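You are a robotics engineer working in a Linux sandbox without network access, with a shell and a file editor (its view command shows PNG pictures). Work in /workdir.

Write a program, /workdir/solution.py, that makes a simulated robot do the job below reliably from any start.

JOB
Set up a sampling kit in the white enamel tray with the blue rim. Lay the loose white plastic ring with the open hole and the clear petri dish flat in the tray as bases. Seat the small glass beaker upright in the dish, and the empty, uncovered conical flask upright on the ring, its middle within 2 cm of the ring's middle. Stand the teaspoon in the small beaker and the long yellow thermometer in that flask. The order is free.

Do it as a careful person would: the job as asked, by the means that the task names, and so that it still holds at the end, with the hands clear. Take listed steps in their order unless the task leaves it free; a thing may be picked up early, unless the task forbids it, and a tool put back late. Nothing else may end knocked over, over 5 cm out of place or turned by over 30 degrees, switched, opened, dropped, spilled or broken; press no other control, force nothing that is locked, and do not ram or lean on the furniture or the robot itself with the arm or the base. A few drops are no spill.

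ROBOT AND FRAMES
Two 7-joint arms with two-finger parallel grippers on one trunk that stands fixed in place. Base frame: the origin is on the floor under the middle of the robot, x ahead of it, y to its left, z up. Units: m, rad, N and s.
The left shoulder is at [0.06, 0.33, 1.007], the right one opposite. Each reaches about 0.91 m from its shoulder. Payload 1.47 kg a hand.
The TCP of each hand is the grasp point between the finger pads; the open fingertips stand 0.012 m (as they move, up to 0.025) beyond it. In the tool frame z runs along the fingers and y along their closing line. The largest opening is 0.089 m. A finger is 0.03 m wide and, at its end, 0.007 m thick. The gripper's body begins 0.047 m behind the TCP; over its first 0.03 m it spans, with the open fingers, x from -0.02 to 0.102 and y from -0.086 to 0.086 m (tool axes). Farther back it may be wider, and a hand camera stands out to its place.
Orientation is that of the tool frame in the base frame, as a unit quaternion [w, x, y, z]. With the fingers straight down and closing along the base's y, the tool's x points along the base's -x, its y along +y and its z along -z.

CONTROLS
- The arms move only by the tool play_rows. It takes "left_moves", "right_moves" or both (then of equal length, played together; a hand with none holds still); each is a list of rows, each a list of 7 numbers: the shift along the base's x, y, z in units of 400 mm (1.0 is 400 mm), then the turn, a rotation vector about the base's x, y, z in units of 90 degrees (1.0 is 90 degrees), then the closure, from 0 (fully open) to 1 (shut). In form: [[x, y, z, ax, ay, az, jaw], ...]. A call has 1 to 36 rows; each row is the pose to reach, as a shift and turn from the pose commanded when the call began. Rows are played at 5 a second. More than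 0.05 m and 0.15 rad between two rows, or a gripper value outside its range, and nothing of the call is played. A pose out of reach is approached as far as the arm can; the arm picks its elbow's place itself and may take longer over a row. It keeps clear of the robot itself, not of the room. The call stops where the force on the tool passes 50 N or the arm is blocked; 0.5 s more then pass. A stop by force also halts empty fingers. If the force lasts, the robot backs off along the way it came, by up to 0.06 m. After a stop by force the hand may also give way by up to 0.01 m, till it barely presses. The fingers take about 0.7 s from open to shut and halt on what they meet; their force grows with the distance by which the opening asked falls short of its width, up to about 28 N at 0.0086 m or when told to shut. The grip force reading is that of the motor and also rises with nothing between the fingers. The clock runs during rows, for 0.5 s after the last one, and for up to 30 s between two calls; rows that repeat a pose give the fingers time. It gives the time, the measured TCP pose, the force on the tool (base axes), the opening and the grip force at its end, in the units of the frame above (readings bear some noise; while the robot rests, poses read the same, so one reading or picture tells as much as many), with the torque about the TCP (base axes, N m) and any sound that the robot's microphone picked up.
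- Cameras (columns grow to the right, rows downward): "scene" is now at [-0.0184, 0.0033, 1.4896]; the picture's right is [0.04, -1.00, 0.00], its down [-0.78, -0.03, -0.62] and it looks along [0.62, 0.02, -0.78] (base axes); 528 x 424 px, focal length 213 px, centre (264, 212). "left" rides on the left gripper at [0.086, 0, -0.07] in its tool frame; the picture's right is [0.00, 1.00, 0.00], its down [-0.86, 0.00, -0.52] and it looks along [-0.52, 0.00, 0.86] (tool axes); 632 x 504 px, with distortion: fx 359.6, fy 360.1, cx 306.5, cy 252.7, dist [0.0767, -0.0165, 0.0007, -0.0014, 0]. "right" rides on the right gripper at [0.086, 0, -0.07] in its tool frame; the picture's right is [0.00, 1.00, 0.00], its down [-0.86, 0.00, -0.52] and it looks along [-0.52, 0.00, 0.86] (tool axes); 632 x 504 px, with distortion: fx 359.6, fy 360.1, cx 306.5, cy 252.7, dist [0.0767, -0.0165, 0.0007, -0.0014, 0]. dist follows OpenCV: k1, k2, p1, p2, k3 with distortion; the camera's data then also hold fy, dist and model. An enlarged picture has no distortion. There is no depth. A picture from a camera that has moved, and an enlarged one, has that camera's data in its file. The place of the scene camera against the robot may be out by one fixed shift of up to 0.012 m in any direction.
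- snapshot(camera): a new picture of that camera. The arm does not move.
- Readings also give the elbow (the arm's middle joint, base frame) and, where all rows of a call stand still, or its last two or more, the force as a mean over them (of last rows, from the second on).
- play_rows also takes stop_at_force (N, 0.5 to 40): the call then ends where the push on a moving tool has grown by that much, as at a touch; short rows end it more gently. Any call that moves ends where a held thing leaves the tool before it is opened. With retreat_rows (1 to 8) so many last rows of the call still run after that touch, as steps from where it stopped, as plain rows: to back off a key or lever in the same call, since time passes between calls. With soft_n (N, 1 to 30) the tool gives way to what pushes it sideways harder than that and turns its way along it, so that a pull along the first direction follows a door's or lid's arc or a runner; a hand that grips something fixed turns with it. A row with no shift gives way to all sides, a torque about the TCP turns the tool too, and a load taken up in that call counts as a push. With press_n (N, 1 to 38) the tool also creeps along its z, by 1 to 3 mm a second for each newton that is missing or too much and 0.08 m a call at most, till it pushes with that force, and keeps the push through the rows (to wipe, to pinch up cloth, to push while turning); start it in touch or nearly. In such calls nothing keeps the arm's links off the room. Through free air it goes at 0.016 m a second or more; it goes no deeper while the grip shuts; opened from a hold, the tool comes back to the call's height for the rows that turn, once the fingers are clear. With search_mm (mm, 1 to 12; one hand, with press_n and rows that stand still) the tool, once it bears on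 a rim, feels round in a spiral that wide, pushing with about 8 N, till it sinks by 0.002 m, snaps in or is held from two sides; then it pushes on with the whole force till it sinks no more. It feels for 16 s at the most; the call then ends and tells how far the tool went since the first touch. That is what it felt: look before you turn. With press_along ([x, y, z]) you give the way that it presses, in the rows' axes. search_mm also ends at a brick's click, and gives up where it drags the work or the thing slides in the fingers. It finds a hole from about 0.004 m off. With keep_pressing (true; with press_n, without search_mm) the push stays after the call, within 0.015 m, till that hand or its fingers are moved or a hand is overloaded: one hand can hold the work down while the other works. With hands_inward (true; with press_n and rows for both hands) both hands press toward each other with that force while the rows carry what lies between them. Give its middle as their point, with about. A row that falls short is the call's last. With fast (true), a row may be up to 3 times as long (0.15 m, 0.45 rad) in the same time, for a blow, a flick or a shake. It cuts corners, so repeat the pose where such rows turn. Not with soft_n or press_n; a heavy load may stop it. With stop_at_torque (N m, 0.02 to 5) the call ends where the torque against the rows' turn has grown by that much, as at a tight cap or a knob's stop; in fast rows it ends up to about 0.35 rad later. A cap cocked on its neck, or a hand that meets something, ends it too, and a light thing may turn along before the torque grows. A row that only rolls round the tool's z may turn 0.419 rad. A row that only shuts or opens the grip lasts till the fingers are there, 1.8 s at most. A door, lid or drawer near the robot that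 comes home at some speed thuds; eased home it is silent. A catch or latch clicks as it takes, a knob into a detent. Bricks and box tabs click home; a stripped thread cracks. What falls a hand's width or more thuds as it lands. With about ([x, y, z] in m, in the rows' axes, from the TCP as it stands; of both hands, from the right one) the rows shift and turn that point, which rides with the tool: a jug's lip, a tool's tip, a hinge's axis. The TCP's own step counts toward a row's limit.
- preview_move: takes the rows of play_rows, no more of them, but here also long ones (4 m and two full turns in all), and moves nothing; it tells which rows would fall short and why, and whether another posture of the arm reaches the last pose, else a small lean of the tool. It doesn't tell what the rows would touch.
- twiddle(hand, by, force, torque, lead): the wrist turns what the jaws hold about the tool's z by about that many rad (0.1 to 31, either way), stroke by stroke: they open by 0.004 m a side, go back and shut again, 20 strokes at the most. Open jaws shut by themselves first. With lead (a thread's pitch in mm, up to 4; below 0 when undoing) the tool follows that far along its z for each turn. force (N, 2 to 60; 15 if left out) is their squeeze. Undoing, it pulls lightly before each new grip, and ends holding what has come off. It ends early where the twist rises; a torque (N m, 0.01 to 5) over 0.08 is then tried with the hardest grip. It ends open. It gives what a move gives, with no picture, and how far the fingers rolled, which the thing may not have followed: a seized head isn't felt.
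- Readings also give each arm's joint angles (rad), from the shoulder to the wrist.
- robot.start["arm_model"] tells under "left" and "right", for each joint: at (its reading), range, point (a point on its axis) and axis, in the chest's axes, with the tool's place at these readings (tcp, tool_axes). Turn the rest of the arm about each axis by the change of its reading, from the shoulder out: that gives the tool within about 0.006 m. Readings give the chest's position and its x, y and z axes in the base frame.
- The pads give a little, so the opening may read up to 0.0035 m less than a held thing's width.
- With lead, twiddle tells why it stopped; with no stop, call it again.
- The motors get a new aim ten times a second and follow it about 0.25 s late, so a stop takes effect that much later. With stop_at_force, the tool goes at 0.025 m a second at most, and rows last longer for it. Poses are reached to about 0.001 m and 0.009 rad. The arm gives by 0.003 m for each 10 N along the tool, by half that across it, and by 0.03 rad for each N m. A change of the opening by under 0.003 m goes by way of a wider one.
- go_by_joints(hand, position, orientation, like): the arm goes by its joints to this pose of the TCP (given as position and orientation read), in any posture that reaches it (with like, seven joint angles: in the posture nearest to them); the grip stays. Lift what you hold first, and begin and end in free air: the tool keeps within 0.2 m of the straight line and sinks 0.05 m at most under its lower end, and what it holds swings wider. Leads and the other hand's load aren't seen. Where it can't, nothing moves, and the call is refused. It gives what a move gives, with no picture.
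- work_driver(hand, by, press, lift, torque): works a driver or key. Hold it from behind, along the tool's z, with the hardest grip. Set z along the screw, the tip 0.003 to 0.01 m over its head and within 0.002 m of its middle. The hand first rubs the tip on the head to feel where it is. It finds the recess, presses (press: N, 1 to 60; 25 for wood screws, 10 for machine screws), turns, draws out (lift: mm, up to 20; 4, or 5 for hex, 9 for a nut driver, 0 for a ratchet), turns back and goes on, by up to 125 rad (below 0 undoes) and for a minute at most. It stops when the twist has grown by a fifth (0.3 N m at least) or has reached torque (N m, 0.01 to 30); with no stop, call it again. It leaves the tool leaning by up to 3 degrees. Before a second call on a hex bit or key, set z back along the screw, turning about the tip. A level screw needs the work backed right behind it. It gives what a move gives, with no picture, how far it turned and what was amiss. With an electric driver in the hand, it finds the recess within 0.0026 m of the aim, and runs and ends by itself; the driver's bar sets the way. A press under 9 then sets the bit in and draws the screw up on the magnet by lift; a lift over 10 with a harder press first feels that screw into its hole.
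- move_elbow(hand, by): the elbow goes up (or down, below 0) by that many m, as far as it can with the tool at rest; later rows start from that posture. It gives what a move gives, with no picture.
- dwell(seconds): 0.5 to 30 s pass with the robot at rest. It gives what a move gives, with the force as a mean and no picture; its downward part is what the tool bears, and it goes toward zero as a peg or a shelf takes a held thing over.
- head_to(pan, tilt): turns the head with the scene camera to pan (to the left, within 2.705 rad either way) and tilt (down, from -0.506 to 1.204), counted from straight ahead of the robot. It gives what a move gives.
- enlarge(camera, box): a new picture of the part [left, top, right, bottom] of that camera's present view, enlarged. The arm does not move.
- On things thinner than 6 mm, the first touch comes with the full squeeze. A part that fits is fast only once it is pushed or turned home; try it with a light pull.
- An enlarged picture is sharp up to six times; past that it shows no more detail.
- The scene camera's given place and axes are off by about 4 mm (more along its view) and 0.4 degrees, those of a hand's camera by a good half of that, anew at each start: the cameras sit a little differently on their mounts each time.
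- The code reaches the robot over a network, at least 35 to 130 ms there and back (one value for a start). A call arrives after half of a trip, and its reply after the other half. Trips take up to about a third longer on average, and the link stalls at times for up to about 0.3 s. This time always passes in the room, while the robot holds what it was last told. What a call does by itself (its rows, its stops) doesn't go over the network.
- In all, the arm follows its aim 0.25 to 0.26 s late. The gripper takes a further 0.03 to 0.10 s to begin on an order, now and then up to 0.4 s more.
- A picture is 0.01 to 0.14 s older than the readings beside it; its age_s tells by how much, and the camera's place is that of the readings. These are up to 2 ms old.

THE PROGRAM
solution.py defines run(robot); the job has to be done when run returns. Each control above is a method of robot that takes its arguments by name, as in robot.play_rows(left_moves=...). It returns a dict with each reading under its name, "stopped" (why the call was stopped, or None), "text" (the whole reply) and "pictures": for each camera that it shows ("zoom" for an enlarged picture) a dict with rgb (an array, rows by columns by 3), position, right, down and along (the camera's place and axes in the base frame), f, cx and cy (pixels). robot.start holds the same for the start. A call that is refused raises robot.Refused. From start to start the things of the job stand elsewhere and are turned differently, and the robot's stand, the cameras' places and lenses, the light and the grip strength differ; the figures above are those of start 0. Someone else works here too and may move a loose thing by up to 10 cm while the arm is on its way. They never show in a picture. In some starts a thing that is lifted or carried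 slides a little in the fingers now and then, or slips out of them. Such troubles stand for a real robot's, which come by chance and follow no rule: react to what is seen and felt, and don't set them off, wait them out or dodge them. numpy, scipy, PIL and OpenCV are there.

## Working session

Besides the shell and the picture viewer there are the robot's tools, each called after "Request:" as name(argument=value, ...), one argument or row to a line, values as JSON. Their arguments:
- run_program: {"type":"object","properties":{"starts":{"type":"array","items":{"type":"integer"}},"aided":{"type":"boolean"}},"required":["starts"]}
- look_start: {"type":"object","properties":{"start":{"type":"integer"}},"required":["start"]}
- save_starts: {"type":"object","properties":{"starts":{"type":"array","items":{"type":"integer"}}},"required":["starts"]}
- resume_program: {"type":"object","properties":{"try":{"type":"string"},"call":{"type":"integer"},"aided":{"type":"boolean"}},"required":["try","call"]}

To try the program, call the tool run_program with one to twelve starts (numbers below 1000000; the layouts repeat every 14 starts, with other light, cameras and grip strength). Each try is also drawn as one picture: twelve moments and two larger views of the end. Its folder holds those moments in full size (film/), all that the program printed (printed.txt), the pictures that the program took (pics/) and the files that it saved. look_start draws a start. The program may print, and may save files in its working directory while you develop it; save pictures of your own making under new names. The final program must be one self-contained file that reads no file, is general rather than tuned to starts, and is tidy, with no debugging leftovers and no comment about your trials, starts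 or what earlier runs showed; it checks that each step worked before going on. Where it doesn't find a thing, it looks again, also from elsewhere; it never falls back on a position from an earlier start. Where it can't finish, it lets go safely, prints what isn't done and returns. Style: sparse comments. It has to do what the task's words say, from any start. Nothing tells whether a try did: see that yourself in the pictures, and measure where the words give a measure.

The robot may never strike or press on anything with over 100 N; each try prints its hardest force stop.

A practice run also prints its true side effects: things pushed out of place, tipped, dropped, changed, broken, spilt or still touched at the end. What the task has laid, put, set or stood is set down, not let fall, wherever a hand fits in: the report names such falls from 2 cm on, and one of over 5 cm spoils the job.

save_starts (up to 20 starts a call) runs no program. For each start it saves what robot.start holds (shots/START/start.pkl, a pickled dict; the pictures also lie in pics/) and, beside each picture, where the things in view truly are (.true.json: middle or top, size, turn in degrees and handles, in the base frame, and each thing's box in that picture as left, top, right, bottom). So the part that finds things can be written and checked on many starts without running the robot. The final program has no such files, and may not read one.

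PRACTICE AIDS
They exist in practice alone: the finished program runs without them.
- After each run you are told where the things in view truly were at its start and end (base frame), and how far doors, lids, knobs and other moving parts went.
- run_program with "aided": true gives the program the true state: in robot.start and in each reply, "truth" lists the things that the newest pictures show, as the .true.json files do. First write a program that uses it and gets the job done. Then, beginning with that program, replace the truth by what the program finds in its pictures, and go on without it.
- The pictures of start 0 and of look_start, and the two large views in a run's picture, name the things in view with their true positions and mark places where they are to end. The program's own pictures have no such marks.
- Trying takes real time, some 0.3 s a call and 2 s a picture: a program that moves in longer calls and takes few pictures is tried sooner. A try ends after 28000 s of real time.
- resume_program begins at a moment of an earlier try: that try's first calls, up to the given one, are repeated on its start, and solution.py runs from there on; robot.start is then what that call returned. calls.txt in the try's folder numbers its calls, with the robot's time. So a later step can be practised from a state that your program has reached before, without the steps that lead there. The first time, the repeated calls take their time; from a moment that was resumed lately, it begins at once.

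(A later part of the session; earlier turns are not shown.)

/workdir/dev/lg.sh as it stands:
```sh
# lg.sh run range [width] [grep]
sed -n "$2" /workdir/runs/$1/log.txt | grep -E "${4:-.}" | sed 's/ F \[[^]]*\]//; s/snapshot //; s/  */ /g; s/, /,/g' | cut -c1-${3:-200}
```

Request:
run_program(
  starts=[28,38,39,40,41,42,43,44,45,46,47,48],
  aided=true,
)

```text
start 28: the program ran to its end; ended at 538 s after 233 calls; force stops 0; side effects: none; picture: runs/015_start28/film.png
truly, at the start (base frame, m): bath ring middle [0.44, -0.015, 0.856], turned 180.0 degrees; enamel tray top [0.501, 0.26, 0.853], turned 180.0 degrees; petri dish middle [0.575, -0.007, 0.857], turned -166.0 degrees; small beaker middle [0.444, -0.201, 0.898], turned 83.0 degrees; conical flask middle [0.688, -0.168, 0.922], turned -115.0 degrees; teaspoon middle [0.448, 0.14, 0.861], turned 180.0 degrees; lab thermometer middle [0.59, 0.265, 0.859], turned -90.0 degrees; enamel tray middle [0.501, 0.26, 0.868], turned 180.0 degrees
truly, at the end (base frame, m): bath ring middle [0.468, 0.179, 0.86], turned -175.0 degrees; enamel tray top [0.501, 0.26, 0.853], turned 180.0 degrees; petri dish middle [0.469, 0.371, 0.861], turned -167.0 degrees; small beaker middle [0.47, 0.372, 0.906], turned 90.0 degrees; conical flask middle [0.469, 0.181, 0.939], turned -129.0 degrees; teaspoon middle [0.478, 0.357, 0.927], turned 102.0 degrees; lab thermometer middle [0.471, 0.17, 1.02], turned -87.0 degrees; paper cover middle [0.404, -0.604, 1.013], turned -177.0 degrees; paper cover middle [0.524, -0.525, 1.009], turned -157.0 degrees; paper cover middle [0.521, -0.655, 1.009], turned -156.0 degrees; large wort flask middle [0.404, -0.604, 0.938], turned -177.0 degrees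; large water flask middle [0.524, -0.525, 0.938], turned -157.0 degrees; paper cover middle [0.627, -0.525, 0.98], turned -177.0 degrees; paper cover middle [0.522, -0.77, 1.01], turned -177.0 degrees; large water flask middle [0.521, -0.655, 0.938], turned -156.0 degrees; small water flask middle [0.627, -0.525, 0.921], turned -177.0 degrees
truly, parts that move: eyewash dust cap turns from 0 (shut) to 110 (open) degrees: -0 at the start, -0 to -0 on the way, -0 at the end; eyewash lever turns from 0 (shut) to 16 (open) degrees: 0 at the start, 0 to 0 on the way, 0 at the end; right tap knob turns from 0 (shut) to 120 (open) degrees: 0 at the start, 0 to 0 on the way, 0 at the end; tools drawer slides from 0 (shut) to 360 (open) mm: 0 at the start, 0 to 0 on the way, 0 at the end; first bench drawer slides from 0 (shut) to 360 (open) mm: 68 at the start, 68 to 68 on the way, 68 at the end; gooseneck tap knob turns from 0 (shut) to 120 (open) degrees: 0 at the start, 0 to 0 on the way, 0 at the end
Looking again: a thing slipped out of the left hand
Looking again: a thing slipped out of the left hand
calls 233 cpu 223

start 38: the program ran to its end; ended at 415 s after 182 calls; force stops 0; side effects: none; picture: runs/015_start38/film.png
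truly, at the start (base frame, m): bath ring middle [0.426, -0.01, 0.856], turned 180.0 degrees; enamel tray top [0.487, 0.265, 0.853], turned 180.0 degrees; petri dish middle [0.577, -0.035, 0.857], turned 84.0 degrees; small beaker middle [0.455, -0.164, 0.898], turned 100.0 degrees; conical flask middle [0.66, -0.165, 0.922], turned 162.0 degrees; teaspoon middle [0.434, 0.145, 0.861], turned 180.0 degrees; lab thermometer middle [0.576, 0.27, 0.859], turned -90.0 degrees; paper cover middle [0.574, -0.425, 1.009], turned -157.0 degrees; paper cover middle [0.454, -0.504, 1.013], turned -177.0 degrees
truly, at the end (base frame, m): bath ring middle [0.453, 0.186, 0.86], turned 176.0 degrees; enamel tray top [0.487, 0.265, 0.853], turned 180.0 degrees; petri dish middle [0.452, 0.376, 0.861], turned 56.0 degrees; small beaker middle [0.451, 0.376, 0.906], turned 110.0 degrees; conical flask middle [0.456, 0.187, 0.939], turned -168.0 degrees; teaspoon middle [0.454, 0.367, 0.922], turned 117.0 degrees; lab thermometer middle [0.457, 0.176, 1.02], turned -83.0 degrees; paper cover middle [0.454, -0.504, 1.013], turned -177.0 degrees; paper cover middle [0.571, -0.555, 1.009], turned -156.0 degrees; paper cover middle [0.574, -0.425, 1.009], turned -157.0 degrees; large wort flask middle [0.454, -0.504, 0.938], turned -177.0 degrees; paper cover middle [0.572, -0.67, 1.01], turned -177.0 degrees; large water flask middle [0.571, -0.555, 0.938], turned -156.0 degrees; large water flask middle [0.574, -0.425, 0.938], turned -157.0 degrees; paper cover middle [0.677, -0.425, 0.98], turned -177.0 degrees; large wort flask middle [0.572, -0.67, 0.938], turned -177.0 degrees
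truly, parts that move: eyewash dust cap turns from 0 (shut) to 110 (open) degrees: -0 at the start, -0 to -0 on the way, -0 at the end; eyewash lever turns from 0 (shut) to 16 (open) degrees: 0 at the start, 0 to 0 on the way, 0 at the end; tools drawer slides from 0 (shut) to 360 (open) mm: 0 at the start, 0 to 0 on the way, 0 at the end; first bench drawer slides from 0 (shut) to 360 (open) mm: 68 at the start, 68 to 68 on the way, 68 at the end
calls 182 cpu 164

start 39: the program ran to its end; ended at 587 s after 262 calls; force stops 0; side effects: none; picture: runs/015_start39/film.png
truly, at the start (base frame, m): bath ring middle [0.404, -0.06, 0.856], turned 180.0 degrees; enamel tray top [0.465, 0.215, 0.853], turned 180.0 degrees; petri dish middle [0.564, -0.06, 0.857], turned 180.0 degrees; small beaker middle [0.458, -0.206, 0.898], turned 131.0 degrees; conical flask middle [0.634, -0.186, 0.922], turned 169.0 degrees; teaspoon middle [0.412, 0.095, 0.861], turned 180.0 degrees; lab thermometer middle [0.554, 0.22, 0.859], turned -90.0 degrees; enamel tray middle [0.465, 0.215, 0.868], turned 180.0 degrees; paper cover middle [0.524, -0.475, 1.009], turned -157.0 degrees; paper cover middle [0.404, -0.554, 1.013], turned -177.0 degrees; eyewash dust cap middle [0.757, -0.105, 1.102], turned to -0.0 degrees (shut 0.0, open 110.0)
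truly, at the end (base frame, m): bath ring middle [0.429, 0.135, 0.86], turned -167.0 degrees; enamel tray top [0.465, 0.215, 0.853], turned 180.0 degrees; petri dish middle [0.43, 0.327, 0.861], turned -136.0 degrees; small beaker middle [0.43, 0.327, 0.906], turned 146.0 degrees; conical flask middle [0.43, 0.135, 0.939], turned -85.0 degrees; teaspoon middle [0.436, 0.319, 0.922], turned 113.0 degrees; lab thermometer middle [0.43, 0.123, 1.019], turned -88.0 degrees; paper cover middle [0.404, -0.554, 1.013], turned -177.0 degrees; paper cover middle [0.524, -0.475, 1.009], turned -157.0 degrees; paper cover middle [0.521, -0.605, 1.009], turned -156.0 degrees; large wort flask middle [0.404, -0.554, 0.938], turned -177.0 degrees; paper cover middle [0.522, -0.72, 1.01], turned -177.0 degrees; large water flask middle [0.524, -0.475, 0.938], turned -157.0 degrees; paper cover middle [0.627, -0.475, 0.98], turned -177.0 degrees; large water flask middle [0.521, -0.605, 0.938], turned -156.0 degrees; large wort flask middle [0.522, -0.72, 0.938], turned -177.0 degrees
truly, parts that move: eyewash dust cap turns from 0 (shut) to 110 (open) degrees: -0 at the start, -0 to -0 on the way, -0 at the end; eyewash lever turns from 0 (shut) to 16 (open) degrees: 0 at the start, 0 to 0 on the way, 0 at the end; tools drawer slides from 0 (shut) to 360 (open) mm: 0 at the start, 0 to 0 on the way, 0 at the end; first bench drawer slides from 0 (shut) to 360 (open) mm: 68 at the start, 68 to 68 on the way, 68 at the end; right tap knob turns from 0 (shut) to 120 (open) degrees: 0 at the start, 0 to 0 on the way, 0 at the end
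Looking again: the ring does not go onto its seat
calls 262 cpu 210

start 40: the program ran to its end; ended at 416 s after 185 calls; force stops 0; side effects: none; picture: runs/015_start40/film.png
truly, at the start (base frame, m): bath ring middle [0.44, -0.011, 0.856], turned -180.0 degrees; enamel tray top [0.501, 0.264, 0.853], turned -180.0 degrees; petri dish middle [0.6, 0.011, 0.857], turned 177.0 degrees; small beaker middle [0.526, -0.249, 0.898], turned -137.0 degrees; conical flask middle [0.671, -0.13, 0.922], turned 154.0 degrees; teaspoon middle [0.448, 0.144, 0.861], turned -180.0 degrees; lab thermometer middle [0.59, 0.269, 0.859], turned -90.0 degrees
truly, at the end (base frame, m): bath ring middle [0.465, 0.184, 0.86], turned 180.0 degrees; enamel tray top [0.501, 0.264, 0.853], turned 180.0 degrees; petri dish middle [0.465, 0.374, 0.861], turned 176.0 degrees; small beaker middle [0.464, 0.375, 0.906], turned -136.0 degrees; conical flask middle [0.466, 0.185, 0.939], turned -161.0 degrees; teaspoon middle [0.469, 0.367, 0.922], turned 123.0 degrees; lab thermometer middle [0.469, 0.174, 1.02], turned -80.0 degrees; paper cover middle [0.405, -0.604, 1.013], turned -177.0 degrees; paper cover middle [0.524, -0.525, 1.009], turned -157.0 degrees; paper cover middle [0.521, -0.655, 1.009], turned -155.0 degrees; large wort flask middle [0.405, -0.604, 0.938], turned -177.0 degrees; large water flask middle [0.524, -0.525, 0.938], turned -157.0 degrees; paper cover middle [0.627, -0.525, 0.98], turned -177.0 degrees; paper cover middle [0.522, -0.77, 1.01], turned -177.0 degrees; large water flask middle [0.521, -0.655, 0.938], turned -155.0 degrees; small water flask middle [0.627, -0.525, 0.921], turned -177.0 degrees
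truly, parts that move: eyewash dust cap turns from 0 (shut) to 110 (open) degrees: -0 at the start, -0 to -0 on the way, -0 at the end; eyewash lever turns from 0 (shut) to 16 (open) degrees: 0 at the start, 0 to 0 on the way, 0 at the end; right tap knob turns from 0 (shut) to 120 (open) degrees: 0 at the start, 0 to 0 on the way, 0 at the end; tools drawer slides from 0 (shut) to 360 (open) mm: 0 at the start, 0 to 0 on the way, 0 at the end; first bench drawer slides from 0 (shut) to 360 (open) mm: 68 at the start, 68 to 68 on the way, 68 at the end; gooseneck tap knob turns from 0 (shut) to 120 (open) degrees: 0 at the start, 0 to 0 on the way, 0 at the end
calls 185 cpu 165

start 41: the program ran to its end; ended at 690 s after 300 calls; force stops 0; side effects: none; picture: runs/015_start41/film.png
truly, at the start (base frame, m): bath ring middle [0.49, -0.035, 0.856], turned 180.0 degrees; enamel tray top [0.551, 0.24, 0.853], turned 180.0 degrees; petri dish middle [0.537, -0.187, 0.857], turned 78.0 degrees; small beaker middle [0.419, -0.217, 0.898], turned -51.0 degrees; conical flask middle [0.723, -0.173, 0.922], turned -166.0 degrees; teaspoon middle [0.498, 0.12, 0.861], turned 180.0 degrees; lab thermometer middle [0.64, 0.245, 0.859], turned -90.0 degrees
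truly, at the end (base frame, m): bath ring middle [0.518, 0.161, 0.86], turned -151.0 degrees; enamel tray top [0.551, 0.24, 0.853], turned 180.0 degrees; petri dish middle [0.511, 0.347, 0.861], turned -150.0 degrees; small beaker middle [0.51, 0.346, 0.911], turned -20.0 degrees; conical flask middle [0.521, 0.159, 0.939], turned -63.0 degrees; lab thermometer middle [0.524, 0.148, 1.02], turned -77.0 degrees; paper cover middle [0.454, -0.554, 1.013], turned -177.0 degrees; paper cover middle [0.574, -0.475, 1.009], turned -157.0 degrees; paper cover middle [0.571, -0.605, 1.009], turned -156.0 degrees; large wort flask middle [0.454, -0.554, 0.938], turned -177.0 degrees; paper cover middle [0.572, -0.72, 1.01], turned -177.0 degrees; large water flask middle [0.574, -0.475, 0.938], turned -157.0 degrees; large water flask middle [0.571, -0.605, 0.938], turned -156.0 degrees; paper cover middle [0.677, -0.475, 0.98], turned -177.0 degrees; large wort flask middle [0.572, -0.72, 0.938], turned -177.0 degrees; small water flask middle [0.677, -0.475, 0.921], turned -177.0 degrees
truly, parts that move: eyewash dust cap turns from 0 (shut) to 110 (open) degrees: -0 at the start, -0 to -0 on the way, -0 at the end; eyewash lever turns from 0 (shut) to 16 (open) degrees: 0 at the start, 0 to 0 on the way, 0 at the end; first bench drawer slides from 0 (shut) to 360 (open) mm: 68 at the start, 68 to 68 on the way, 68 at the end; tools drawer slides from 0 (shut) to 360 (open) mm: 0 at the start, 0 to 0 on the way, 0 at the end; right tap knob turns from 0 (shut) to 120 (open) degrees: 0 at the start, 0 to 0 on the way, 0 at the end
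Looking again: the beaker does not go onto its seat
calls 300 cpu 285

start 42: the program ran to its end; ended at 418 s after 181 calls; force stops 0; side effects: none; picture: runs/015_start42/film.png
truly, at the start (base frame, m): bath ring middle [0.44, -0.015, 0.856], turned 180.0 degrees; enamel tray top [0.501, 0.26, 0.853], turned 180.0 degrees; petri dish middle [0.575, -0.007, 0.857], turned -166.0 degrees; small beaker middle [0.444, -0.201, 0.898], turned 83.0 degrees; conical flask middle [0.688, -0.168, 0.922], turned -115.0 degrees; teaspoon middle [0.448, 0.14, 0.861], turned 180.0 degrees; lab thermometer middle [0.59, 0.265, 0.859], turned -90.0 degrees; eyewash dust cap middle [0.757, -0.155, 1.102], turned to -0.0 degrees (shut 0.0, open 110.0)
truly, at the end (base frame, m): bath ring middle [0.465, 0.178, 0.86], turned 179.0 degrees; enamel tray top [0.501, 0.26, 0.853], turned 180.0 degrees; petri dish middle [0.465, 0.368, 0.861], turned -166.0 degrees; small beaker middle [0.467, 0.368, 0.906], turned 83.0 degrees; conical flask middle [0.463, 0.179, 0.939], turned -130.0 degrees; teaspoon middle [0.472, 0.359, 0.923], turned 137.0 degrees; lab thermometer middle [0.462, 0.168, 1.02], turned -83.0 degrees; paper cover middle [0.404, -0.604, 1.013], turned -177.0 degrees; paper cover middle [0.524, -0.525, 1.009], turned -157.0 degrees; paper cover middle [0.521, -0.655, 1.009], turned -156.0 degrees; large wort flask middle [0.404, -0.604, 0.938], turned -177.0 degrees; large water flask middle [0.524, -0.525, 0.938], turned -157.0 degrees; paper cover middle [0.627, -0.525, 0.98], turned -177.0 degrees; paper cover middle [0.522, -0.77, 1.01], turned -177.0 degrees; large water flask middle [0.521, -0.655, 0.938], turned -156.0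 degrees; small water flask middle [0.627, -0.525, 0.921], turned -177.0 degrees
truly, parts that move: eyewash dust cap turns from 0 (shut) to 110 (open) degrees: -0 at the start, -0 to -0 on the way, -0 at the end; eyewash lever turns from 0 (shut) to 16 (open) degrees: 0 at the start, 0 to 0 on the way, 0 at the end; soap pump slides from 0 (shut) to 13 (open) mm: -0 at the start, -0 to -0 on the way, -0 at the end; right tap knob turns from 0 (shut) to 120 (open) degrees: 0 at the start, 0 to 0 on the way, 0 at the end; tools drawer slides from 0 (shut) to 360 (open) mm: 0 at the start, 0 to 0 on the way, 0 at the end; first bench drawer slides from 0 (shut) to 360 (open) mm: 68 at the start, 68 to 68 on the way, 68 at the end; gooseneck tap knob turns from 0 (shut) to 120 (open) degrees: 0 at the start, 0 to 0 on the way, 0 at the end
calls 181 cpu 176

start 43: the program ran to its end; ended at 438 s after 193 calls; force stops 0; side effects: none; picture: runs/015_start43/film.png
truly, at the start (base frame, m): bath ring middle [0.429, -0.065, 0.856], turned 177.0 degrees; enamel tray top [0.551, 0.315, 0.853], turned 180.0 degrees; petri dish middle [0.584, -0.184, 0.857], turned 76.0 degrees; small beaker middle [0.414, -0.233, 0.898], turned 179.0 degrees; conical flask middle [0.705, -0.233, 0.922], turned -164.0 degrees; teaspoon middle [0.498, 0.195, 0.861], turned 180.0 degrees; lab thermometer middle [0.64, 0.32, 0.859], turned -90.0 degrees; enamel tray middle [0.551, 0.315, 0.868], turned 180.0 degrees
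truly, at the end (base frame, m): bath ring middle [0.517, 0.235, 0.86], turned 176.0 degrees; enamel tray top [0.551, 0.315, 0.853], turned 180.0 degrees; petri dish middle [0.515, 0.425, 0.861], turned 44.0 degrees; small beaker middle [0.515, 0.426, 0.906], turned -151.0 degrees; conical flask middle [0.517, 0.236, 0.939], turned -59.0 degrees; teaspoon middle [0.522, 0.419, 0.923], turned 121.0 degrees; lab thermometer middle [0.522, 0.226, 1.02], turned -61.0 degrees; paper cover middle [0.454, -0.604, 1.013], turned -177.0 degrees; paper cover middle [0.574, -0.525, 1.009], turned -157.0 degrees; paper cover middle [0.571, -0.655, 1.009], turned -156.0 degrees; large wort flask middle [0.454, -0.604, 0.938], turned -177.0 degrees; large water flask middle [0.574, -0.525, 0.938], turned -157.0 degrees; paper cover middle [0.677, -0.525, 0.98], turned -177.0 degrees; paper cover middle [0.572, -0.77, 1.01], turned -177.0 degrees; large water flask middle [0.571, -0.655, 0.938], turned -156.0 degrees; enamel tray middle [0.551, 0.315, 0.868], turned 180.0 degrees
truly, parts that move: eyewash dust cap turns from 0 (shut) to 110 (open) degrees: -0 at the start, -0 to -0 on the way, -0 at the end; eyewash lever turns from 0 (shut) to 16 (open) degrees: 0 at the start, 0 to 0 on the way, 0 at the end; first bench drawer slides from 0 (shut) to 360 (open) mm: 68 at the start, 68 to 68 on the way, 68 at the end; tools drawer slides from 0 (shut) to 360 (open) mm: 0 at the start, 0 to 0 on the way, 0 at the end; right tap knob turns from 0 (shut) to 120 (open) degrees: 0 at the start, 0 to 0 on the way, 0 at the end
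calls 193 cpu 174

start 44: the program ran to its end; ended at 431 s after 187 calls; force stops 0; side effects: none; picture: runs/015_start44/film.png
truly, at the start (base frame, m): bath ring middle [0.44, -0.071, 0.856], turned 180.0 degrees; enamel tray top [0.501, 0.204, 0.853], turned 180.0 degrees; petri dish middle [0.583, -0.062, 0.857], turned -82.0 degrees; small beaker middle [0.535, -0.244, 0.898], turned 97.0 degrees; conical flask middle [0.653, -0.221, 0.922], turned 107.0 degrees; teaspoon middle [0.448, 0.084, 0.861], turned 180.0 degrees; lab thermometer middle [0.59, 0.209, 0.859], turned -90.0 degrees; paper cover middle [0.524, -0.525, 1.009], turned -157.0 degrees; eyewash dust cap middle [0.757, -0.155, 1.102], turned to -0.0 degrees (shut 0.0, open 110.0)
truly, at the end (base frame, m): bath ring middle [0.465, 0.123, 0.86], turned -165.0 degrees; enamel tray top [0.501, 0.204, 0.853], turned 180.0 degrees; petri dish middle [0.465, 0.313, 0.861], turned -80.0 degrees; small beaker middle [0.466, 0.314, 0.906], turned -113.0 degrees; conical flask middle [0.465, 0.124, 0.939], turned -148.0 degrees; lab thermometer middle [0.465, 0.113, 1.014], turned -90.0 degrees; paper cover middle [0.404, -0.604, 1.013], turned -177.0 degrees; paper cover middle [0.524, -0.525, 1.009], turned -157.0 degrees; paper cover middle [0.521, -0.655, 1.009], turned -156.0 degrees; large wort flask middle [0.404, -0.604, 0.938], turned -177.0 degrees; large water flask middle [0.524, -0.525, 0.938], turned -157.0 degrees; paper cover middle [0.627, -0.525, 0.98], turned -177.0 degrees; paper cover middle [0.522, -0.77, 1.01], turned -177.0 degrees; large water flask middle [0.521, -0.655, 0.938], turned -156.0 degrees; small water flask middle [0.627, -0.525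, 0.921], turned -177.0 degrees; large wort flask middle [0.522, -0.77, 0.938], turned -177.0 degrees
truly, parts that move: eyewash dust cap turns from 0 (shut) to 110 (open) degrees: -0 at the start, -0 to -0 on the way, -0 at the end; eyewash lever turns from 0 (shut) to 16 (open) degrees: 0 at the start, 0 to 0 on the way, 0 at the end; tools drawer slides from 0 (shut) to 360 (open) mm: 0 at the start, 0 to 0 on the way, 0 at the end; first bench drawer slides from 0 (shut) to 360 (open) mm: 68 at the start, 68 to 68 on the way, 68 at the end; right tap knob turns from 0 (shut) to 120 (open) degrees: 0 at the start, 0 to 0 on the way, 0 at the end
calls 187 cpu 164

start 45: the program ran to its end; ended at 420 s after 186 calls; force stops 0; side effects: none; picture: runs/015_start45/film.png
truly, at the start (base frame, m): bath ring middle [0.56, -0.168, 0.856], turned 85.0 degrees; enamel tray top [0.551, 0.3, 0.853], turned 180.0 degrees; petri dish middle [0.642, 0.025, 0.857], turned -67.0 degrees; small beaker middle [0.417, -0.256, 0.898], turned -104.0 degrees; conical flask middle [0.745, -0.205, 0.922], turned 108.0 degrees; teaspoon middle [0.498, 0.18, 0.861], turned 180.0 degrees; lab thermometer middle [0.64, 0.305, 0.859], turned -90.0 degrees
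truly, at the end (base frame, m): bath ring middle [0.515, 0.217, 0.86], turned 53.0 degrees; enamel tray top [0.551, 0.3, 0.853], turned 180.0 degrees; petri dish middle [0.516, 0.41, 0.861], turned -125.0 degrees; small beaker middle [0.516, 0.411, 0.906], turned -74.0 degrees; conical flask middle [0.518, 0.219, 0.939], turned -146.0 degrees; teaspoon middle [0.522, 0.404, 0.922], turned 127.0 degrees; lab thermometer middle [0.522, 0.209, 1.02], turned -62.0 degrees; paper cover middle [0.454, -0.604, 1.013], turned -177.0 degrees; paper cover middle [0.574, -0.525, 1.009], turned -157.0 degrees; paper cover middle [0.571, -0.655, 1.009], turned -156.0 degrees; large wort flask middle [0.454, -0.604, 0.938], turned -177.0 degrees; large water flask middle [0.574, -0.525, 0.938], turned -157.0 degrees; paper cover middle [0.677, -0.525, 0.98], turned -177.0 degrees; paper cover middle [0.572, -0.77, 1.01], turned -177.0 degrees; large water flask middle [0.571, -0.655, 0.938], turned -156.0 degrees; small water flask middle [0.677, -0.525, 0.921], turned -177.0 degrees
truly, parts that move: eyewash dust cap turns from 0 (shut) to 110 (open) degrees: -0 at the start, -0 to -0 on the way, -0 at the end; eyewash lever turns from 0 (shut) to 16 (open) degrees: 0 at the start, 0 to 0 on the way, 0 at the end; right tap knob turns from 0 (shut) to 120 (open) degrees: 0 at the start, 0 to 0 on the way, 0 at the end; tools drawer slides from 0 (shut) to 360 (open) mm: 0 at the start, 0 to 0 on the way, 0 at the end; first bench drawer slides from 0 (shut) to 360 (open) mm: 68 at the start, 68 to 68 on the way, 68 at the end; gooseneck tap knob turns from 0 (shut) to 120 (open) degrees: 0 at the start, 0 to 0 on the way, 0 at the end
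calls 186 cpu 170

start 46: the program ran to its end; ended at 410 s after 179 calls; force stops 0; side effects: none; picture: runs/015_start46/film.png
truly, at the start (base frame, m): bath ring middle [0.408, -0.11, 0.856], turned -180.0 degrees; enamel tray top [0.469, 0.165, 0.853], turned -180.0 degrees; petri dish middle [0.554, -0.115, 0.857], turned -164.0 degrees; small beaker middle [0.385, -0.255, 0.898], turned -136.0 degrees; conical flask middle [0.598, -0.256, 0.922], turned -70.0 degrees; teaspoon middle [0.416, 0.045, 0.861], turned -180.0 degrees; lab thermometer middle [0.558, 0.17, 0.859], turned -90.0 degrees; enamel tray middle [0.469, 0.165, 0.868], turned -180.0 degrees; paper cover middle [0.524, -0.525, 1.009], turned -157.0 degrees; paper cover middle [0.405, -0.604, 1.013], turned -177.0 degrees; large beaker middle [0.718, 0.013, 0.95], turned -168.0 degrees; eyewash dust cap middle [0.757, -0.155, 1.102], turned to -0.0 degrees (shut 0.0, open 110.0)
truly, at the end (base frame, m): bath ring middle [0.435, 0.085, 0.86], turned -164.0 degrees; enamel tray top [0.469, 0.165, 0.853], turned 180.0 degrees; petri dish middle [0.434, 0.275, 0.861], turned -165.0 degrees; small beaker middle [0.434, 0.276, 0.906], turned -120.0 degrees; conical flask middle [0.437, 0.087, 0.939], turned 35.0 degrees; teaspoon middle [0.438, 0.268, 0.922], turned 113.0 degrees; lab thermometer middle [0.438, 0.076, 1.02], turned -88.0 degrees; paper cover middle [0.405, -0.604, 1.013], turned -177.0 degrees; paper cover middle [0.524, -0.525, 1.009], turned -157.0 degrees; paper cover middle [0.521, -0.655, 1.009], turned -155.0 degrees; large wort flask middle [0.405, -0.604, 0.938], turned -177.0 degrees; large water flask middle [0.524, -0.525, 0.938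], turned -157.0 degrees; paper cover middle [0.627, -0.525, 0.98], turned -177.0 degrees; paper cover middle [0.522, -0.77, 1.01], turned -177.0 degrees; large water flask middle [0.521, -0.655, 0.938], turned -155.0 degrees; small water flask middle [0.627, -0.525, 0.921], turned -177.0 degrees
truly, parts that move: eyewash dust cap turns from 0 (shut) to 110 (open) degrees: -0 at the start, -0 to -0 on the way, -0 at the end; eyewash lever turns from 0 (shut) to 16 (open) degrees: 0 at the start, 0 to 0 on the way, 0 at the end; soap pump slides from 0 (shut) to 13 (open) mm: -0 at the start, -0 to -0 on the way, -0 at the end; tools drawer slides from 0 (shut) to 360 (open) mm: 0 at the start, 0 to 0 on the way, 0 at the end; first bench drawer slides from 0 (shut) to 360 (open) mm: 68 at the start, 68 to 68 on the way, 68 at the end; right tap knob turns from 0 (shut) to 120 (open) degrees: 0 at the start, 0 to 0 on the way, 0 at the end
calls 179 cpu 167

start 47: the program ran to its end; ended at 417 s after 182 calls; force stops 0; side effects: none; picture: runs/015_start47/film.png
truly, at the start (base frame, m): bath ring middle [0.451, -0.06, 0.856], turned 180.0 degrees; enamel tray top [0.512, 0.215, 0.853], turned 180.0 degrees; petri dish middle [0.611, -0.06, 0.857], turned 180.0 degrees; small beaker middle [0.509, -0.218, 0.898], turned -56.0 degrees; conical flask middle [0.695, -0.178, 0.922], turned -102.0 degrees; teaspoon middle [0.459, 0.095, 0.861], turned 180.0 degrees; lab thermometer middle [0.601, 0.22, 0.859], turned -90.0 degrees
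truly, at the end (base frame, m): bath ring middle [0.478, 0.135, 0.86], turned -120.0 degrees; enamel tray top [0.512, 0.215, 0.853], turned 180.0 degrees; petri dish middle [0.48, 0.326, 0.861], turned -151.0 degrees; small beaker middle [0.481, 0.328, 0.906], turned -34.0 degrees; conical flask middle [0.481, 0.138, 0.939], turned -12.0 degrees; teaspoon middle [0.485, 0.32, 0.922], turned 117.0 degrees; lab thermometer middle [0.483, 0.127, 1.02], turned -78.0 degrees; paper cover middle [0.454, -0.554, 1.013], turned -177.0 degrees; paper cover middle [0.574, -0.475, 1.009], turned -157.0 degrees; paper cover middle [0.571, -0.605, 1.009], turned -156.0 degrees; large wort flask middle [0.454, -0.554, 0.938], turned -177.0 degrees; paper cover middle [0.572, -0.72, 1.01], turned -177.0 degrees; large water flask middle [0.574, -0.475, 0.938], turned -157.0 degrees; large water flask middle [0.571, -0.605, 0.938], turned -156.0 degrees; paper cover middle [0.677, -0.475, 0.98], turned -177.0 degrees; large wort flask middle [0.572, -0.72, 0.938], turned -177.0 degrees
truly, parts that move: eyewash dust cap turns from 0 (shut) to 110 (open) degrees: -0 at the start, -0 to -0 on the way, -0 at the end; eyewash lever turns from 0 (shut) to 16 (open) degrees: 0 at the start, 0 to 0 on the way, 0 at the end; tools drawer slides from 0 (shut) to 360 (open) mm: 0 at the start, 0 to 0 on the way, 0 at the end; first bench drawer slides from 0 (shut) to 360 (open) mm: 68 at the start, 68 to 68 on the way, 68 at the end
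calls 182 cpu 166

start 48: the program ran to its end; ended at 409 s after 177 calls; force stops 0; side effects: none; picture: runs/015_start48/film.png
truly, at the start (base frame, m): bath ring middle [0.44, 0.046, 0.856], turned 180.0 degrees; enamel tray top [0.501, 0.321, 0.853], turned 180.0 degrees; petri dish middle [0.672, 0.004, 0.857], turned -13.0 degrees; small beaker middle [0.443, -0.164, 0.898], turned 71.0 degrees; conical flask middle [0.64, -0.157, 0.922], turned -74.0 degrees; teaspoon middle [0.448, 0.201, 0.861], turned 180.0 degrees; lab thermometer middle [0.59, 0.326, 0.859], turned -90.0 degrees; paper cover middle [0.524, -0.425, 1.009], turned -157.0 degrees; paper cover middle [0.404, -0.504, 1.013], turned -177.0 degrees; eyewash dust cap middle [0.757, -0.055, 1.102], turned to -0.0 degrees (shut 0.0, open 110.0)
truly, at the end (base frame, m): bath ring middle [0.465, 0.24, 0.86], turned 180.0 degrees; enamel tray top [0.501, 0.321, 0.853], turned 180.0 degrees; petri dish middle [0.464, 0.429, 0.861], turned 17.0 degrees; small beaker middle [0.464, 0.43, 0.906], turned 101.0 degrees; conical flask middle [0.465, 0.242, 0.939], turned 15.0 degrees; teaspoon middle [0.47, 0.422, 0.922], turned 130.0 degrees; lab thermometer middle [0.469, 0.231, 1.019], turned -70.0 degrees; paper cover middle [0.404, -0.504, 1.013], turned -177.0 degrees; paper cover middle [0.521, -0.555, 1.009], turned -156.0 degrees; paper cover middle [0.524, -0.425, 1.009], turned -157.0 degrees; paper cover middle [0.522, -0.67, 1.01], turned -177.0 degrees; large wort flask middle [0.404, -0.504, 0.938], turned -177.0 degrees; large water flask middle [0.521, -0.555, 0.938], turned -156.0 degrees; large water flask middle [0.524, -0.425, 0.938], turned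 -157.0 degrees; paper cover middle [0.627, -0.425, 0.98], turned -177.0 degrees; large wort flask middle [0.522, -0.67, 0.938], turned -177.0 degrees
truly, parts that move: eyewash dust cap turns from 0 (shut) to 110 (open) degrees: -0 at the start, -0 to -0 on the way, -0 at the end; eyewash lever turns from 0 (shut) to 16 (open) degrees: 0 at the start, 0 to 0 on the way, 0 at the end; soap pump slides from 0 (shut) to 13 (open) mm: -0 at the start, -0 to -0 on the way, -0 at the end; tools drawer slides from 0 (shut) to 360 (open) mm: 0 at the start, 0 to 0 on the way, 0 at the end; first bench drawer slides from 0 (shut) to 360 (open) mm: 68 at the start, 68 to 68 on the way, 68 at the end; right tap knob turns from 0 (shut) to 120 (open) degrees: 0 at the start, 0 to 0 on the way, 0 at the end
calls 177 cpu 156
```

```bash
cd /workdir/dev; sh lg.sh 015_start41 '1,260p' 190 | grep -v '^[0-9]* [0-9.]* \(left\|right\) survey' | sed -n '20,215p'
```

```text
 settle thermometer True stayed 0.00 err [0,-3,-2] 0.0s
13 63.8 head_to r 0 [0.3705,-0.4988,1.2167] open 0.089 
14 63.8 scene survey 1 | 
15 63.8 enlarge scene survey 1 | 
 plan dish left yaw -15 tilt 0 n 1 1.4s
16 70.8 l 22 [0.5462,-0.1478,0.9634] open 0.0259 
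17 70.8 left ready dish | 
 find dish 0.77 [ 0.536 -0.188 0.855] lean 0 err [-1,-1,-2] 0.5s
 settle dish True stayed 0.77 err [-1,-1,-2] 0.1s
18 72.7 l 1 [0.5468,-0.1456,0.9487] open 0.0259 
19 76.4 l 14 sf [0.5464,-0.1462,0.8789] open 0.0259 STOP row 14 (left hand): touch 
20 79.3 l 11 [0.5477,-0.1463,0.9928] open 0.0259 
21 79.3 left again dish | 
 find dish 0.76 [ 0.535 -0.189 0.855] lean 0 err [-2,-2,-2] 0.5s
 settle dish True stayed 0.76 err [-2,-2,-2] 0.1s
 plan dish left yaw -180 tilt 0 n 1 1.4s
22 87.6 l 28 [0.5352,-0.1465,0.9633] open 0.0259 
23 87.6 left ready dish | 
 find dish 0.74 [ 0.535 -0.188 0.855] lean 0 err [-2,-1,-2] 0.5s
 settle dish True stayed 0.74 err [-2,-1,-2] 0.1s
24 89.2 l 1 [0.5349,-0.1461,0.9489] open 0.0259 
25 92.6 l 14 sf [0.5352,-0.146,0.8791] open 0.0259 
26 92.6 left at dish | 
 still_there dish True stayed 0.49 err [-2,-1,-2] 0.2s
27 94.3 l 15 sf [0.5351,-0.1463,0.8791] open 0.0259 STOP row 5 (left hand): touch 
28 95.1 l 1 [0.5344,-0.1456,0.8811] open 0.0259 
29 96.6 l 3 [0.5343,-0.1457,0.8812] open 0.0056 ['dish [0.534,-0.186,0.857] y76 t0 z0.85']
30 98.4 l 5 [0.5345,-0.146,0.9362] open 0.0056 ['dish [0.534,-0.186,0.912] y76 t0 z0.905']
31 105.6 l 32 [0.4852,0.3177,0.9405] open 0.0056 ['dish [0.513,0.346,0.916] y-150 t0 z0.909']
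32 105.6 left align dish 0.055 | 
33 105.6 enlarge scene align dish 0.055 | 
 in_hand dish 0.54 [0.514 0.345 0.916] lean 2 err [1,-1,0] 2.8s
34 109.6 l 2 [0.4855,0.3219,0.9388] open 0.0056 ['dish [0.514,0.35,0.914] y-149 t2 z0.905']
35 112.2 l 10 sf [0.4859,0.3216,0.9013] open 0.0056 ['dish [0.515,0.349,0.877] y-149 t2 z0.868']
36 112.2 left align dish 0.018 | 
37 112.2 enlarge scene align dish 0.018 | 
 in_hand dish 0.51 [0.515 0.348 0.877] lean 2 err [0,-1,0] 2.5s
38 115.9 l 2 [0.4865,0.3208,0.9016] open 0.0056 ['dish [0.515,0.349,0.877] y-149 t0 z0.87']
39 120.1 l 36 sf [0.486,0.3209,0.8855] open 0.0056 STOP row 18 (left hand): touch ['dish [0.514,0.349,0.861] y-149 t0 z0.854']
 lower dish True yaw -45 above 0.0023 5.6s
40 121.5 l 3 [0.486,0.3209,0.8855] open 0.0259 
41 124.2 l 11 [0.4863,0.3217,0.9757] open 0.0259 
42 124.2 left put dish | 
43 124.2 enlarge scene put dish | 
 find dish 0.45 [0.514 0.348 0.859] lean 0 err [0,-1,-2] 1.2s
 settle dish True stayed 0.53 err [0,-1,-2] 0.1s
44 128.4 l 10 [0.3702,0.5,1.218] open 0.0259 
45 129.7 go_by_joints l 0 [0.3697,0.5001,1.2171] open 0.0259 
 plan beaker left yaw -90 tilt 15 n 1 1.4s
46 136.1 l 22 [0.4164,-0.1964,1.0103] open 0.0887 
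47 136.1 left ready beaker | 
 find beaker 0.68 [ 0.417 -0.219 0.896] lean 0 err [-2,-2,-2] 0.5s
 settle beaker True stayed 0.68 err [-2,-2,-2] 0.1s
48 137.6 l 1 [0.417,-0.2,0.9972] open 0.0887 
49 141.3 l 16 sf [0.4176,-0.2193,0.9234] open 0.0887 
50 141.3 left at beaker | 
 still_there beaker True stayed 0.35 err [-2,-2,-2] 0.2s
51 143.0 l 3 [0.4176,-0.2192,0.9235] open 0.077 
52 145.1 l 8 [0.417,-0.2195,1.0028] open 0.0768 ['beaker [0.419,-0.217,0.954] y-52 t2 z0.904']
53 151.3 l 26 [0.5148,0.3482,1.0055] open 0.0758 ['beaker [0.518,0.356,0.953] y-9 t9 z0.897']
54 151.3 left align beaker 0.075 | 
55 151.3 enlarge scene align beaker 0.075 | 
 in_hand beaker 0.43 [0.52 0.344 0.951] lean 10 err [2,-12,-2] 3.4s
 find dish 0.31 [0.515 0.349 0.859] lean 0 err [1,0,-2] 1.2s
 settle dish True stayed 0.31 err [1,0,-2] 0.1s
56 158.3 l 8 [0.519,0.3472,1.0333] open 0.0758 ['beaker [0.515,0.36,0.982] y-9 t12 z0.926']
57 158.3 left align beaker 0.075 | 
58 158.3 enlarge scene align beaker 0.075 | 
 in_hand beaker 0.41 [0.511 0.354 0.987] lean 12 err [-4,-6,5] 2.9s
 find dish 0.41 [0.515 0.349 0.859] lean 0 err [1,0,-2] 1.1s
 settle dish True stayed 0.41 err [1,0,-2] 0.1s
59 165.2 l 10 [0.5169,0.3481,1.0261] open 0.0758 ['beaker [0.521,0.353,0.974] y-9 t9 z0.918']
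60 165.2 left align beaker 0.075 | 
61 165.2 enlarge scene align beaker 0.075 | 
 in_hand beaker 0.46 [0.52 0.346 0.978] lean 7 err [-1,-7,4] 3.4s
 find dish 0.39 [0.515 0.349 0.859] lean 0 err [1,0,-2] 1.1s
 settle dish True stayed 0.39 err [1,0,-2] 0.1s
62 171.8 l 6 [0.5168,0.3469,1.0276] open 0.0749 ['beaker [0.518,0.357,0.973] y-13 t10 z0.918']
 lower beaker False yaw -45 above 0.0749 13.8s
63 172.8 l 2 [0.5164,0.3471,1.0381] open 0.0749 ['beaker [0.517,0.357,0.984] y-13 t10 z0.929']
64 173.7 l 1 [0.5166,0.3469,1.0282] open 0.0749 ['beaker [0.518,0.357,0.974] y-13 t10 z0.918']
65 173.7 left align beaker 0.075 | 
66 173.7 enlarge scene align beaker 0.075 | 
 in_hand beaker 0.37 [0.504 0.357 0.987] lean 18 err [-14,0,13] 3.1s
 find dish 0.39 [0.515 0.349 0.859] lean 0 err [1,0,-2] 1.3s
 settle dish True stayed 0.39 err [1,0,-2] 0.1s
67 182.1 l 15 [0.5185,0.3482,1.0232] open 0.0749 ['beaker [0.532,0.346,0.97] y-11 t20 z0.911']
68 182.1 left align beaker 0.075 | 
69 182.1 enlarge scene align beaker 0.075 | 
 in_hand beaker 0.46 [0.525 0.341 0.975] lean 14 err [-7,-5,5] 3.2s
 find dish 0.34 [0.516 0.348 0.859] lean 0 err [2,-1,-2] 1.2s
 settle dish True stayed 0.34 err [2,-1,-2] 0.1s
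70 189.6 l 11 [0.5186,0.3471,1.0279] open 0.0749 ['beaker [0.523,0.354,0.974] y-13 t10 z0.917']
71 189.6 left align beaker 0.075 | 
72 189.6 enlarge scene align beaker 0.075 | 
 in_hand beaker 0.41 [0.522 0.343 0.973] lean 9 err [-1,-11,-1] 3.1s
 find dish 0.38 [0.515 0.349 0.859] lean 0 err [1,0,-2] 1.2s
 settle dish True stayed 0.38 err [1,0,-2] 0.1s
73 196.3 l 8 [0.5189,0.3456,1.0341] open 0.0749 ['beaker [0.517,0.358,0.981] y-14 t11 z0.926']
 lower beaker False yaw -45 above 0.0750 13.9s
74 197.3 l 2 [0.5196,0.3461,1.0439] open 0.0749 ['beaker [0.517,0.359,0.99] y-14 t11 z0.936']
75 198.3 l 1 [0.5219,0.3485,1.0341] open 0.0749 ['beaker [0.52,0.361,0.981] y-14 t11 z0.926']
76 198.3 left align beaker 0.075 | 
77 198.3 enlarge scene align beaker 0.075 | 
 in_hand beaker 0.38 [0.507 0.36 0.997] lean 23 err [-13,-1,17] 2.9s
 find dish 0.42 [0.516 0.349 0.859] lean 0 err [2,0,-2] 1.1s
 settle dish True stayed 0.42 err [2,0,-2] 0.1s
 lower beaker False yaw -45 above 0.0965 4.2s
78 203.3 l 1 [0.5213,0.3489,1.0387] open 0.0749 ['beaker [0.519,0.362,0.985] y-14 t11 z0.931']
79 205.2 l 6 [0.5159,0.3449,1.0206] open 0.0749 ['beaker [0.53,0.343,0.967] y-11 t20 z0.908']
80 205.2 left align beaker 0.075 | 
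81 205.2 enlarge scene align beaker 0.075 | 
 in_hand beaker 0.49 [0.524 0.337 0.973] lean 16 err [-5,-6,6] 2.8s
 find dish 0.33 [0.516 0.349 0.859] lean 0 err [2,0,-2] 1.1s
 settle dish True stayed 0.33 err [2,0,-2] 0.1s
82 212.6 l 13 [0.5162,0.3438,1.0273] open 0.0749 ['beaker [0.519,0.352,0.973] y-13 t10 z0.917']
83 212.6 left align beaker 0.075 | 
84 212.6 enlarge scene align beaker 0.075 | 
 in_hand beaker 0.39 [0.503 0.356 0.977] lean 16 err [-16,4,4] 2.9s
 find dish 0.38 [0.515 0.349 0.859] lean 0 err [1,0,-2] 1.3s
 settle dish True stayed 0.38 err [1,0,-2] 0.1s
85 220.3 l 13 [0.5163,0.3443,1.0318] open 0.0749 ['beaker [0.529,0.341,0.978] y-10 t19 z0.919']
86 220.3 left align beaker 0.075 | 
87 220.3 enlarge scene align beaker 0.075 | 
 in_hand beaker 0.50 [0.524 0.336 0.983] lean 16 err [-5,-5,4] 3.3s
 find dish 0.31 [0.517 0.349 0.859] lean 0 err [3,0,-2] 0.9s
 settle dish True stayed 0.31 err [3,0,-2] 0.1s
88 227.9 l 13 [0.5175,0.345,1.0287] open 0.0749 ['beaker [0.519,0.352,0.974] y-13 t8 z0.919']
 lower beaker False yaw -45 above 0.0747 13.0s
89 228.9 l 2 [0.5174,0.3448,1.0396] open 0.0749 ['beaker [0.519,0.352,0.985] y-13 t8 z0.93']
90 229.8 l 1 [0.5172,0.3501,1.0288] open 0.0749 ['beaker [0.519,0.357,0.974] y-13 t8 z0.919']
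91 229.8 left align beaker 0.075 | 
92 229.8 enlarge scene align beaker 0.075 | 
 in_hand beaker 0.40 [0.515 0.351 0.979] lean 1 err [-4,-6,5] 3.3s
 find dish 0.39 [0.515 0.349 0.859] lean 0 err [1,0,-2] 1.2s
 settle dish True stayed 0.39 err [1,0,-2] 0.1s
93 235.4 l 1 [0.5163,0.35,1.0294] open 0.0749 ['beaker [0.517,0.357,0.975] y-13 t7 z0.92']
94 235.4 left align beaker 0.075 | 
95 235.4 enlarge scene align beaker 0.075 | 
 in_hand beaker 0.38 [0.502 0.356 0.991] lean 16 err [-15,-1,16] 3.4s
 find dish 0.37 [0.515 0.349 0.859] lean 0 err [1,0,-2] 1.2s
 settle dish True stayed 0.37 err [1,0,-2] 0.1s
96 243.4 l 13 [0.5167,0.3511,1.0205] open 0.0749 ['beaker [0.531,0.351,0.967] y-12 t20 z0.908']
97 243.4 left align beaker 0.075 | 
98 243.4 enlarge scene align beaker 0.075 | 
 in_hand beaker 0.45 [0.524 0.345 0.972] lean 13 err [-7,-5,5] 3.1s
 find dish 0.33 [0.517 0.349 0.859] lean 0 err [3,0,-2] 1.1s
 settle dish True stayed 0.33 err [3,0,-2] 0.1s
99 250.7 l 11 [0.517,0.3505,1.0273] open 0.0749 ['beaker [0.521,0.358,0.973] y-13 t10 z0.916']
 lower beaker False yaw -45 above 0.0745 13.9s
100 251.6 l 2 [0.5169,0.3504,1.0384] open 0.0749 ['beaker [0.521,0.357,0.984] y-13 t10 z0.927']
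101 252.6 l 1 [0.522,0.3454,1.0287] open 0.0749 ['beaker [0.526,0.352,0.974] y-13 t10 z0.918']
102 252.6 left align beaker 0.075 | 
103 252.6 enlarge scene align beaker 0.075 | 
 in_hand beaker 0.42 [0.524 0.344 0.977] lean 7 err [-2,-8,3] 3.0s
 find dish 0.38 [0.516 0.349 0.859] lean 0 err [2,0,-2] 1.1s
 settle dish True stayed 0.38 err [2,0,-2] 0.1s
104 258.7 l 6 [0.5222,0.342,1.0306] open 0.0749 ['beaker [0.522,0.354,0.977] y-14 t10 z0.921']
105 258.7 left align beaker 0.075 | 
106 258.7 enlarge scene align beaker 0.075 | 
 in_hand beaker 0.37 [0.509 0.354 0.991] lean 20 err [-13,0,14] 2.9s
 find dish 0.38 [0.516 0.348 0.859] lean 0 err [2,-1,-2] 0.9s
 settle dish True stayed 0.38 err [2,-1,-2] 0.1s
107 266.8 l 17 [0.5203,0.344,1.0219] open 0.0749 ['beaker [0.535,0.343,0.969] y-11 t20 z0.91']
108 266.8 left align beaker 0.075 | 
109 266.8 enlarge scene align beaker 0.075 | 
 in_hand beaker 0.44 [0.526 0.338 0.974] lean 12 err [-9,-5,5] 2.5s
 find dish 0.36 [0.517 0.349 0.859] lean 0 err [3,0,-2] 1.0s
 settle dish True stayed 0.36 err [3,0,-2] 0.1s
110 273.4 l 10 [0.5222,0.3448,1.0269] open 0.0749 ['beaker [0.528,0.351,0.972] y-13 t11 z0.915']
 lower beaker False yaw -45 above 0.0747 12.1s
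111 274.4 l 2 [0.5222,0.3444,1.0372] open 0.0749 ['beaker [0.528,0.351,0.983] y-13 t11 z0.925']
TROUBLE the beaker does not go onto its seat
112 282.1 l 36 [0.5067,0.2957,1.0084] open 0.0749 ['beaker [0.512,0.304,0.954] y-17 t11 z0.897']
113 289.9 l 36 [0.4317,-0.1439,1.0209] open 0.0749 ['beaker [0.44,-0.142,0.966] y-52 t11 z0.909']
114 292.5 l 10 [0.4193,-0.2216,1.0218] open 0.0749 ['beaker [0.428,-0.221,0.968] y-58 t11 z0.91']
115 299.9 l 36 sf [0.4195,-0.2219,0.9579] open 0.0749 STOP row 34 (left hand): touch ['beaker [0.428,-0.221,0.903] y-58 t11 z0.846']
116 301.2 l 3 [0.4196,-0.2219,0.9579] open 0.0887 ['beaker [0.431,-0.222,0.902] y-56 t7 z0.847']
117 303.6 l 9 [0.419,-0.2098,1.0367] open 0.0887 ['beaker [0.437,-0.22,0.898] y-54 t0 z0.85']
118 308.9 l 23 [0.3708,0.4995,1.2167] open 0.0887 
119 311.1 l 8 [0.3577,0.2366,1.2295] open 0.0887 
121 313.6 l 9 [0.3805,0.1181,1.2096] open 0.0887 
123 316.9 l 12 [0.3706,0.5003,1.2173] open 0.0887 
124 319.8 r 11 [0.3695,-0.1389,1.2344] open 0.089 
126 322.4 r 8 [0.4404,-0.029,1.2022] open 0.089 
128 326.2 r 15 [0.3714,-0.4991,1.2168] open 0.089 
129 326.2 enlarge scene survey 2 | 
 find ring 0.67 [ 0.49 -0.037 0.855] lean 0 err [0,-2,-1] 1.4s
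 settle ring True stayed 0.67 err [0,-2,-1] 0.2s
 find dish 0.43 [0.516 0.351 0.859] lean 0 err [2,2,-2] 1.1s
 settle dish True stayed 0.43 err [2,2,-2] 0.2s
 find flask 0.30 [ 0.723 -0.175 0.921] lean 0 err [0,-2,-1] 1.3s
 settle flask True stayed 0.30 err [0,-2,-1] 0.2s
 find beaker 0.50 [ 0.435 -0.224 0.896] lean 0 err [-2,-4,-2] 0.8s
 settle beaker True stayed 0.23 err [-2,-4,-2] 0.2s
 find spoon 0.57 [0.497 0.119 0.859] lean 92 err [-1,-1,-2] 2.4s
```

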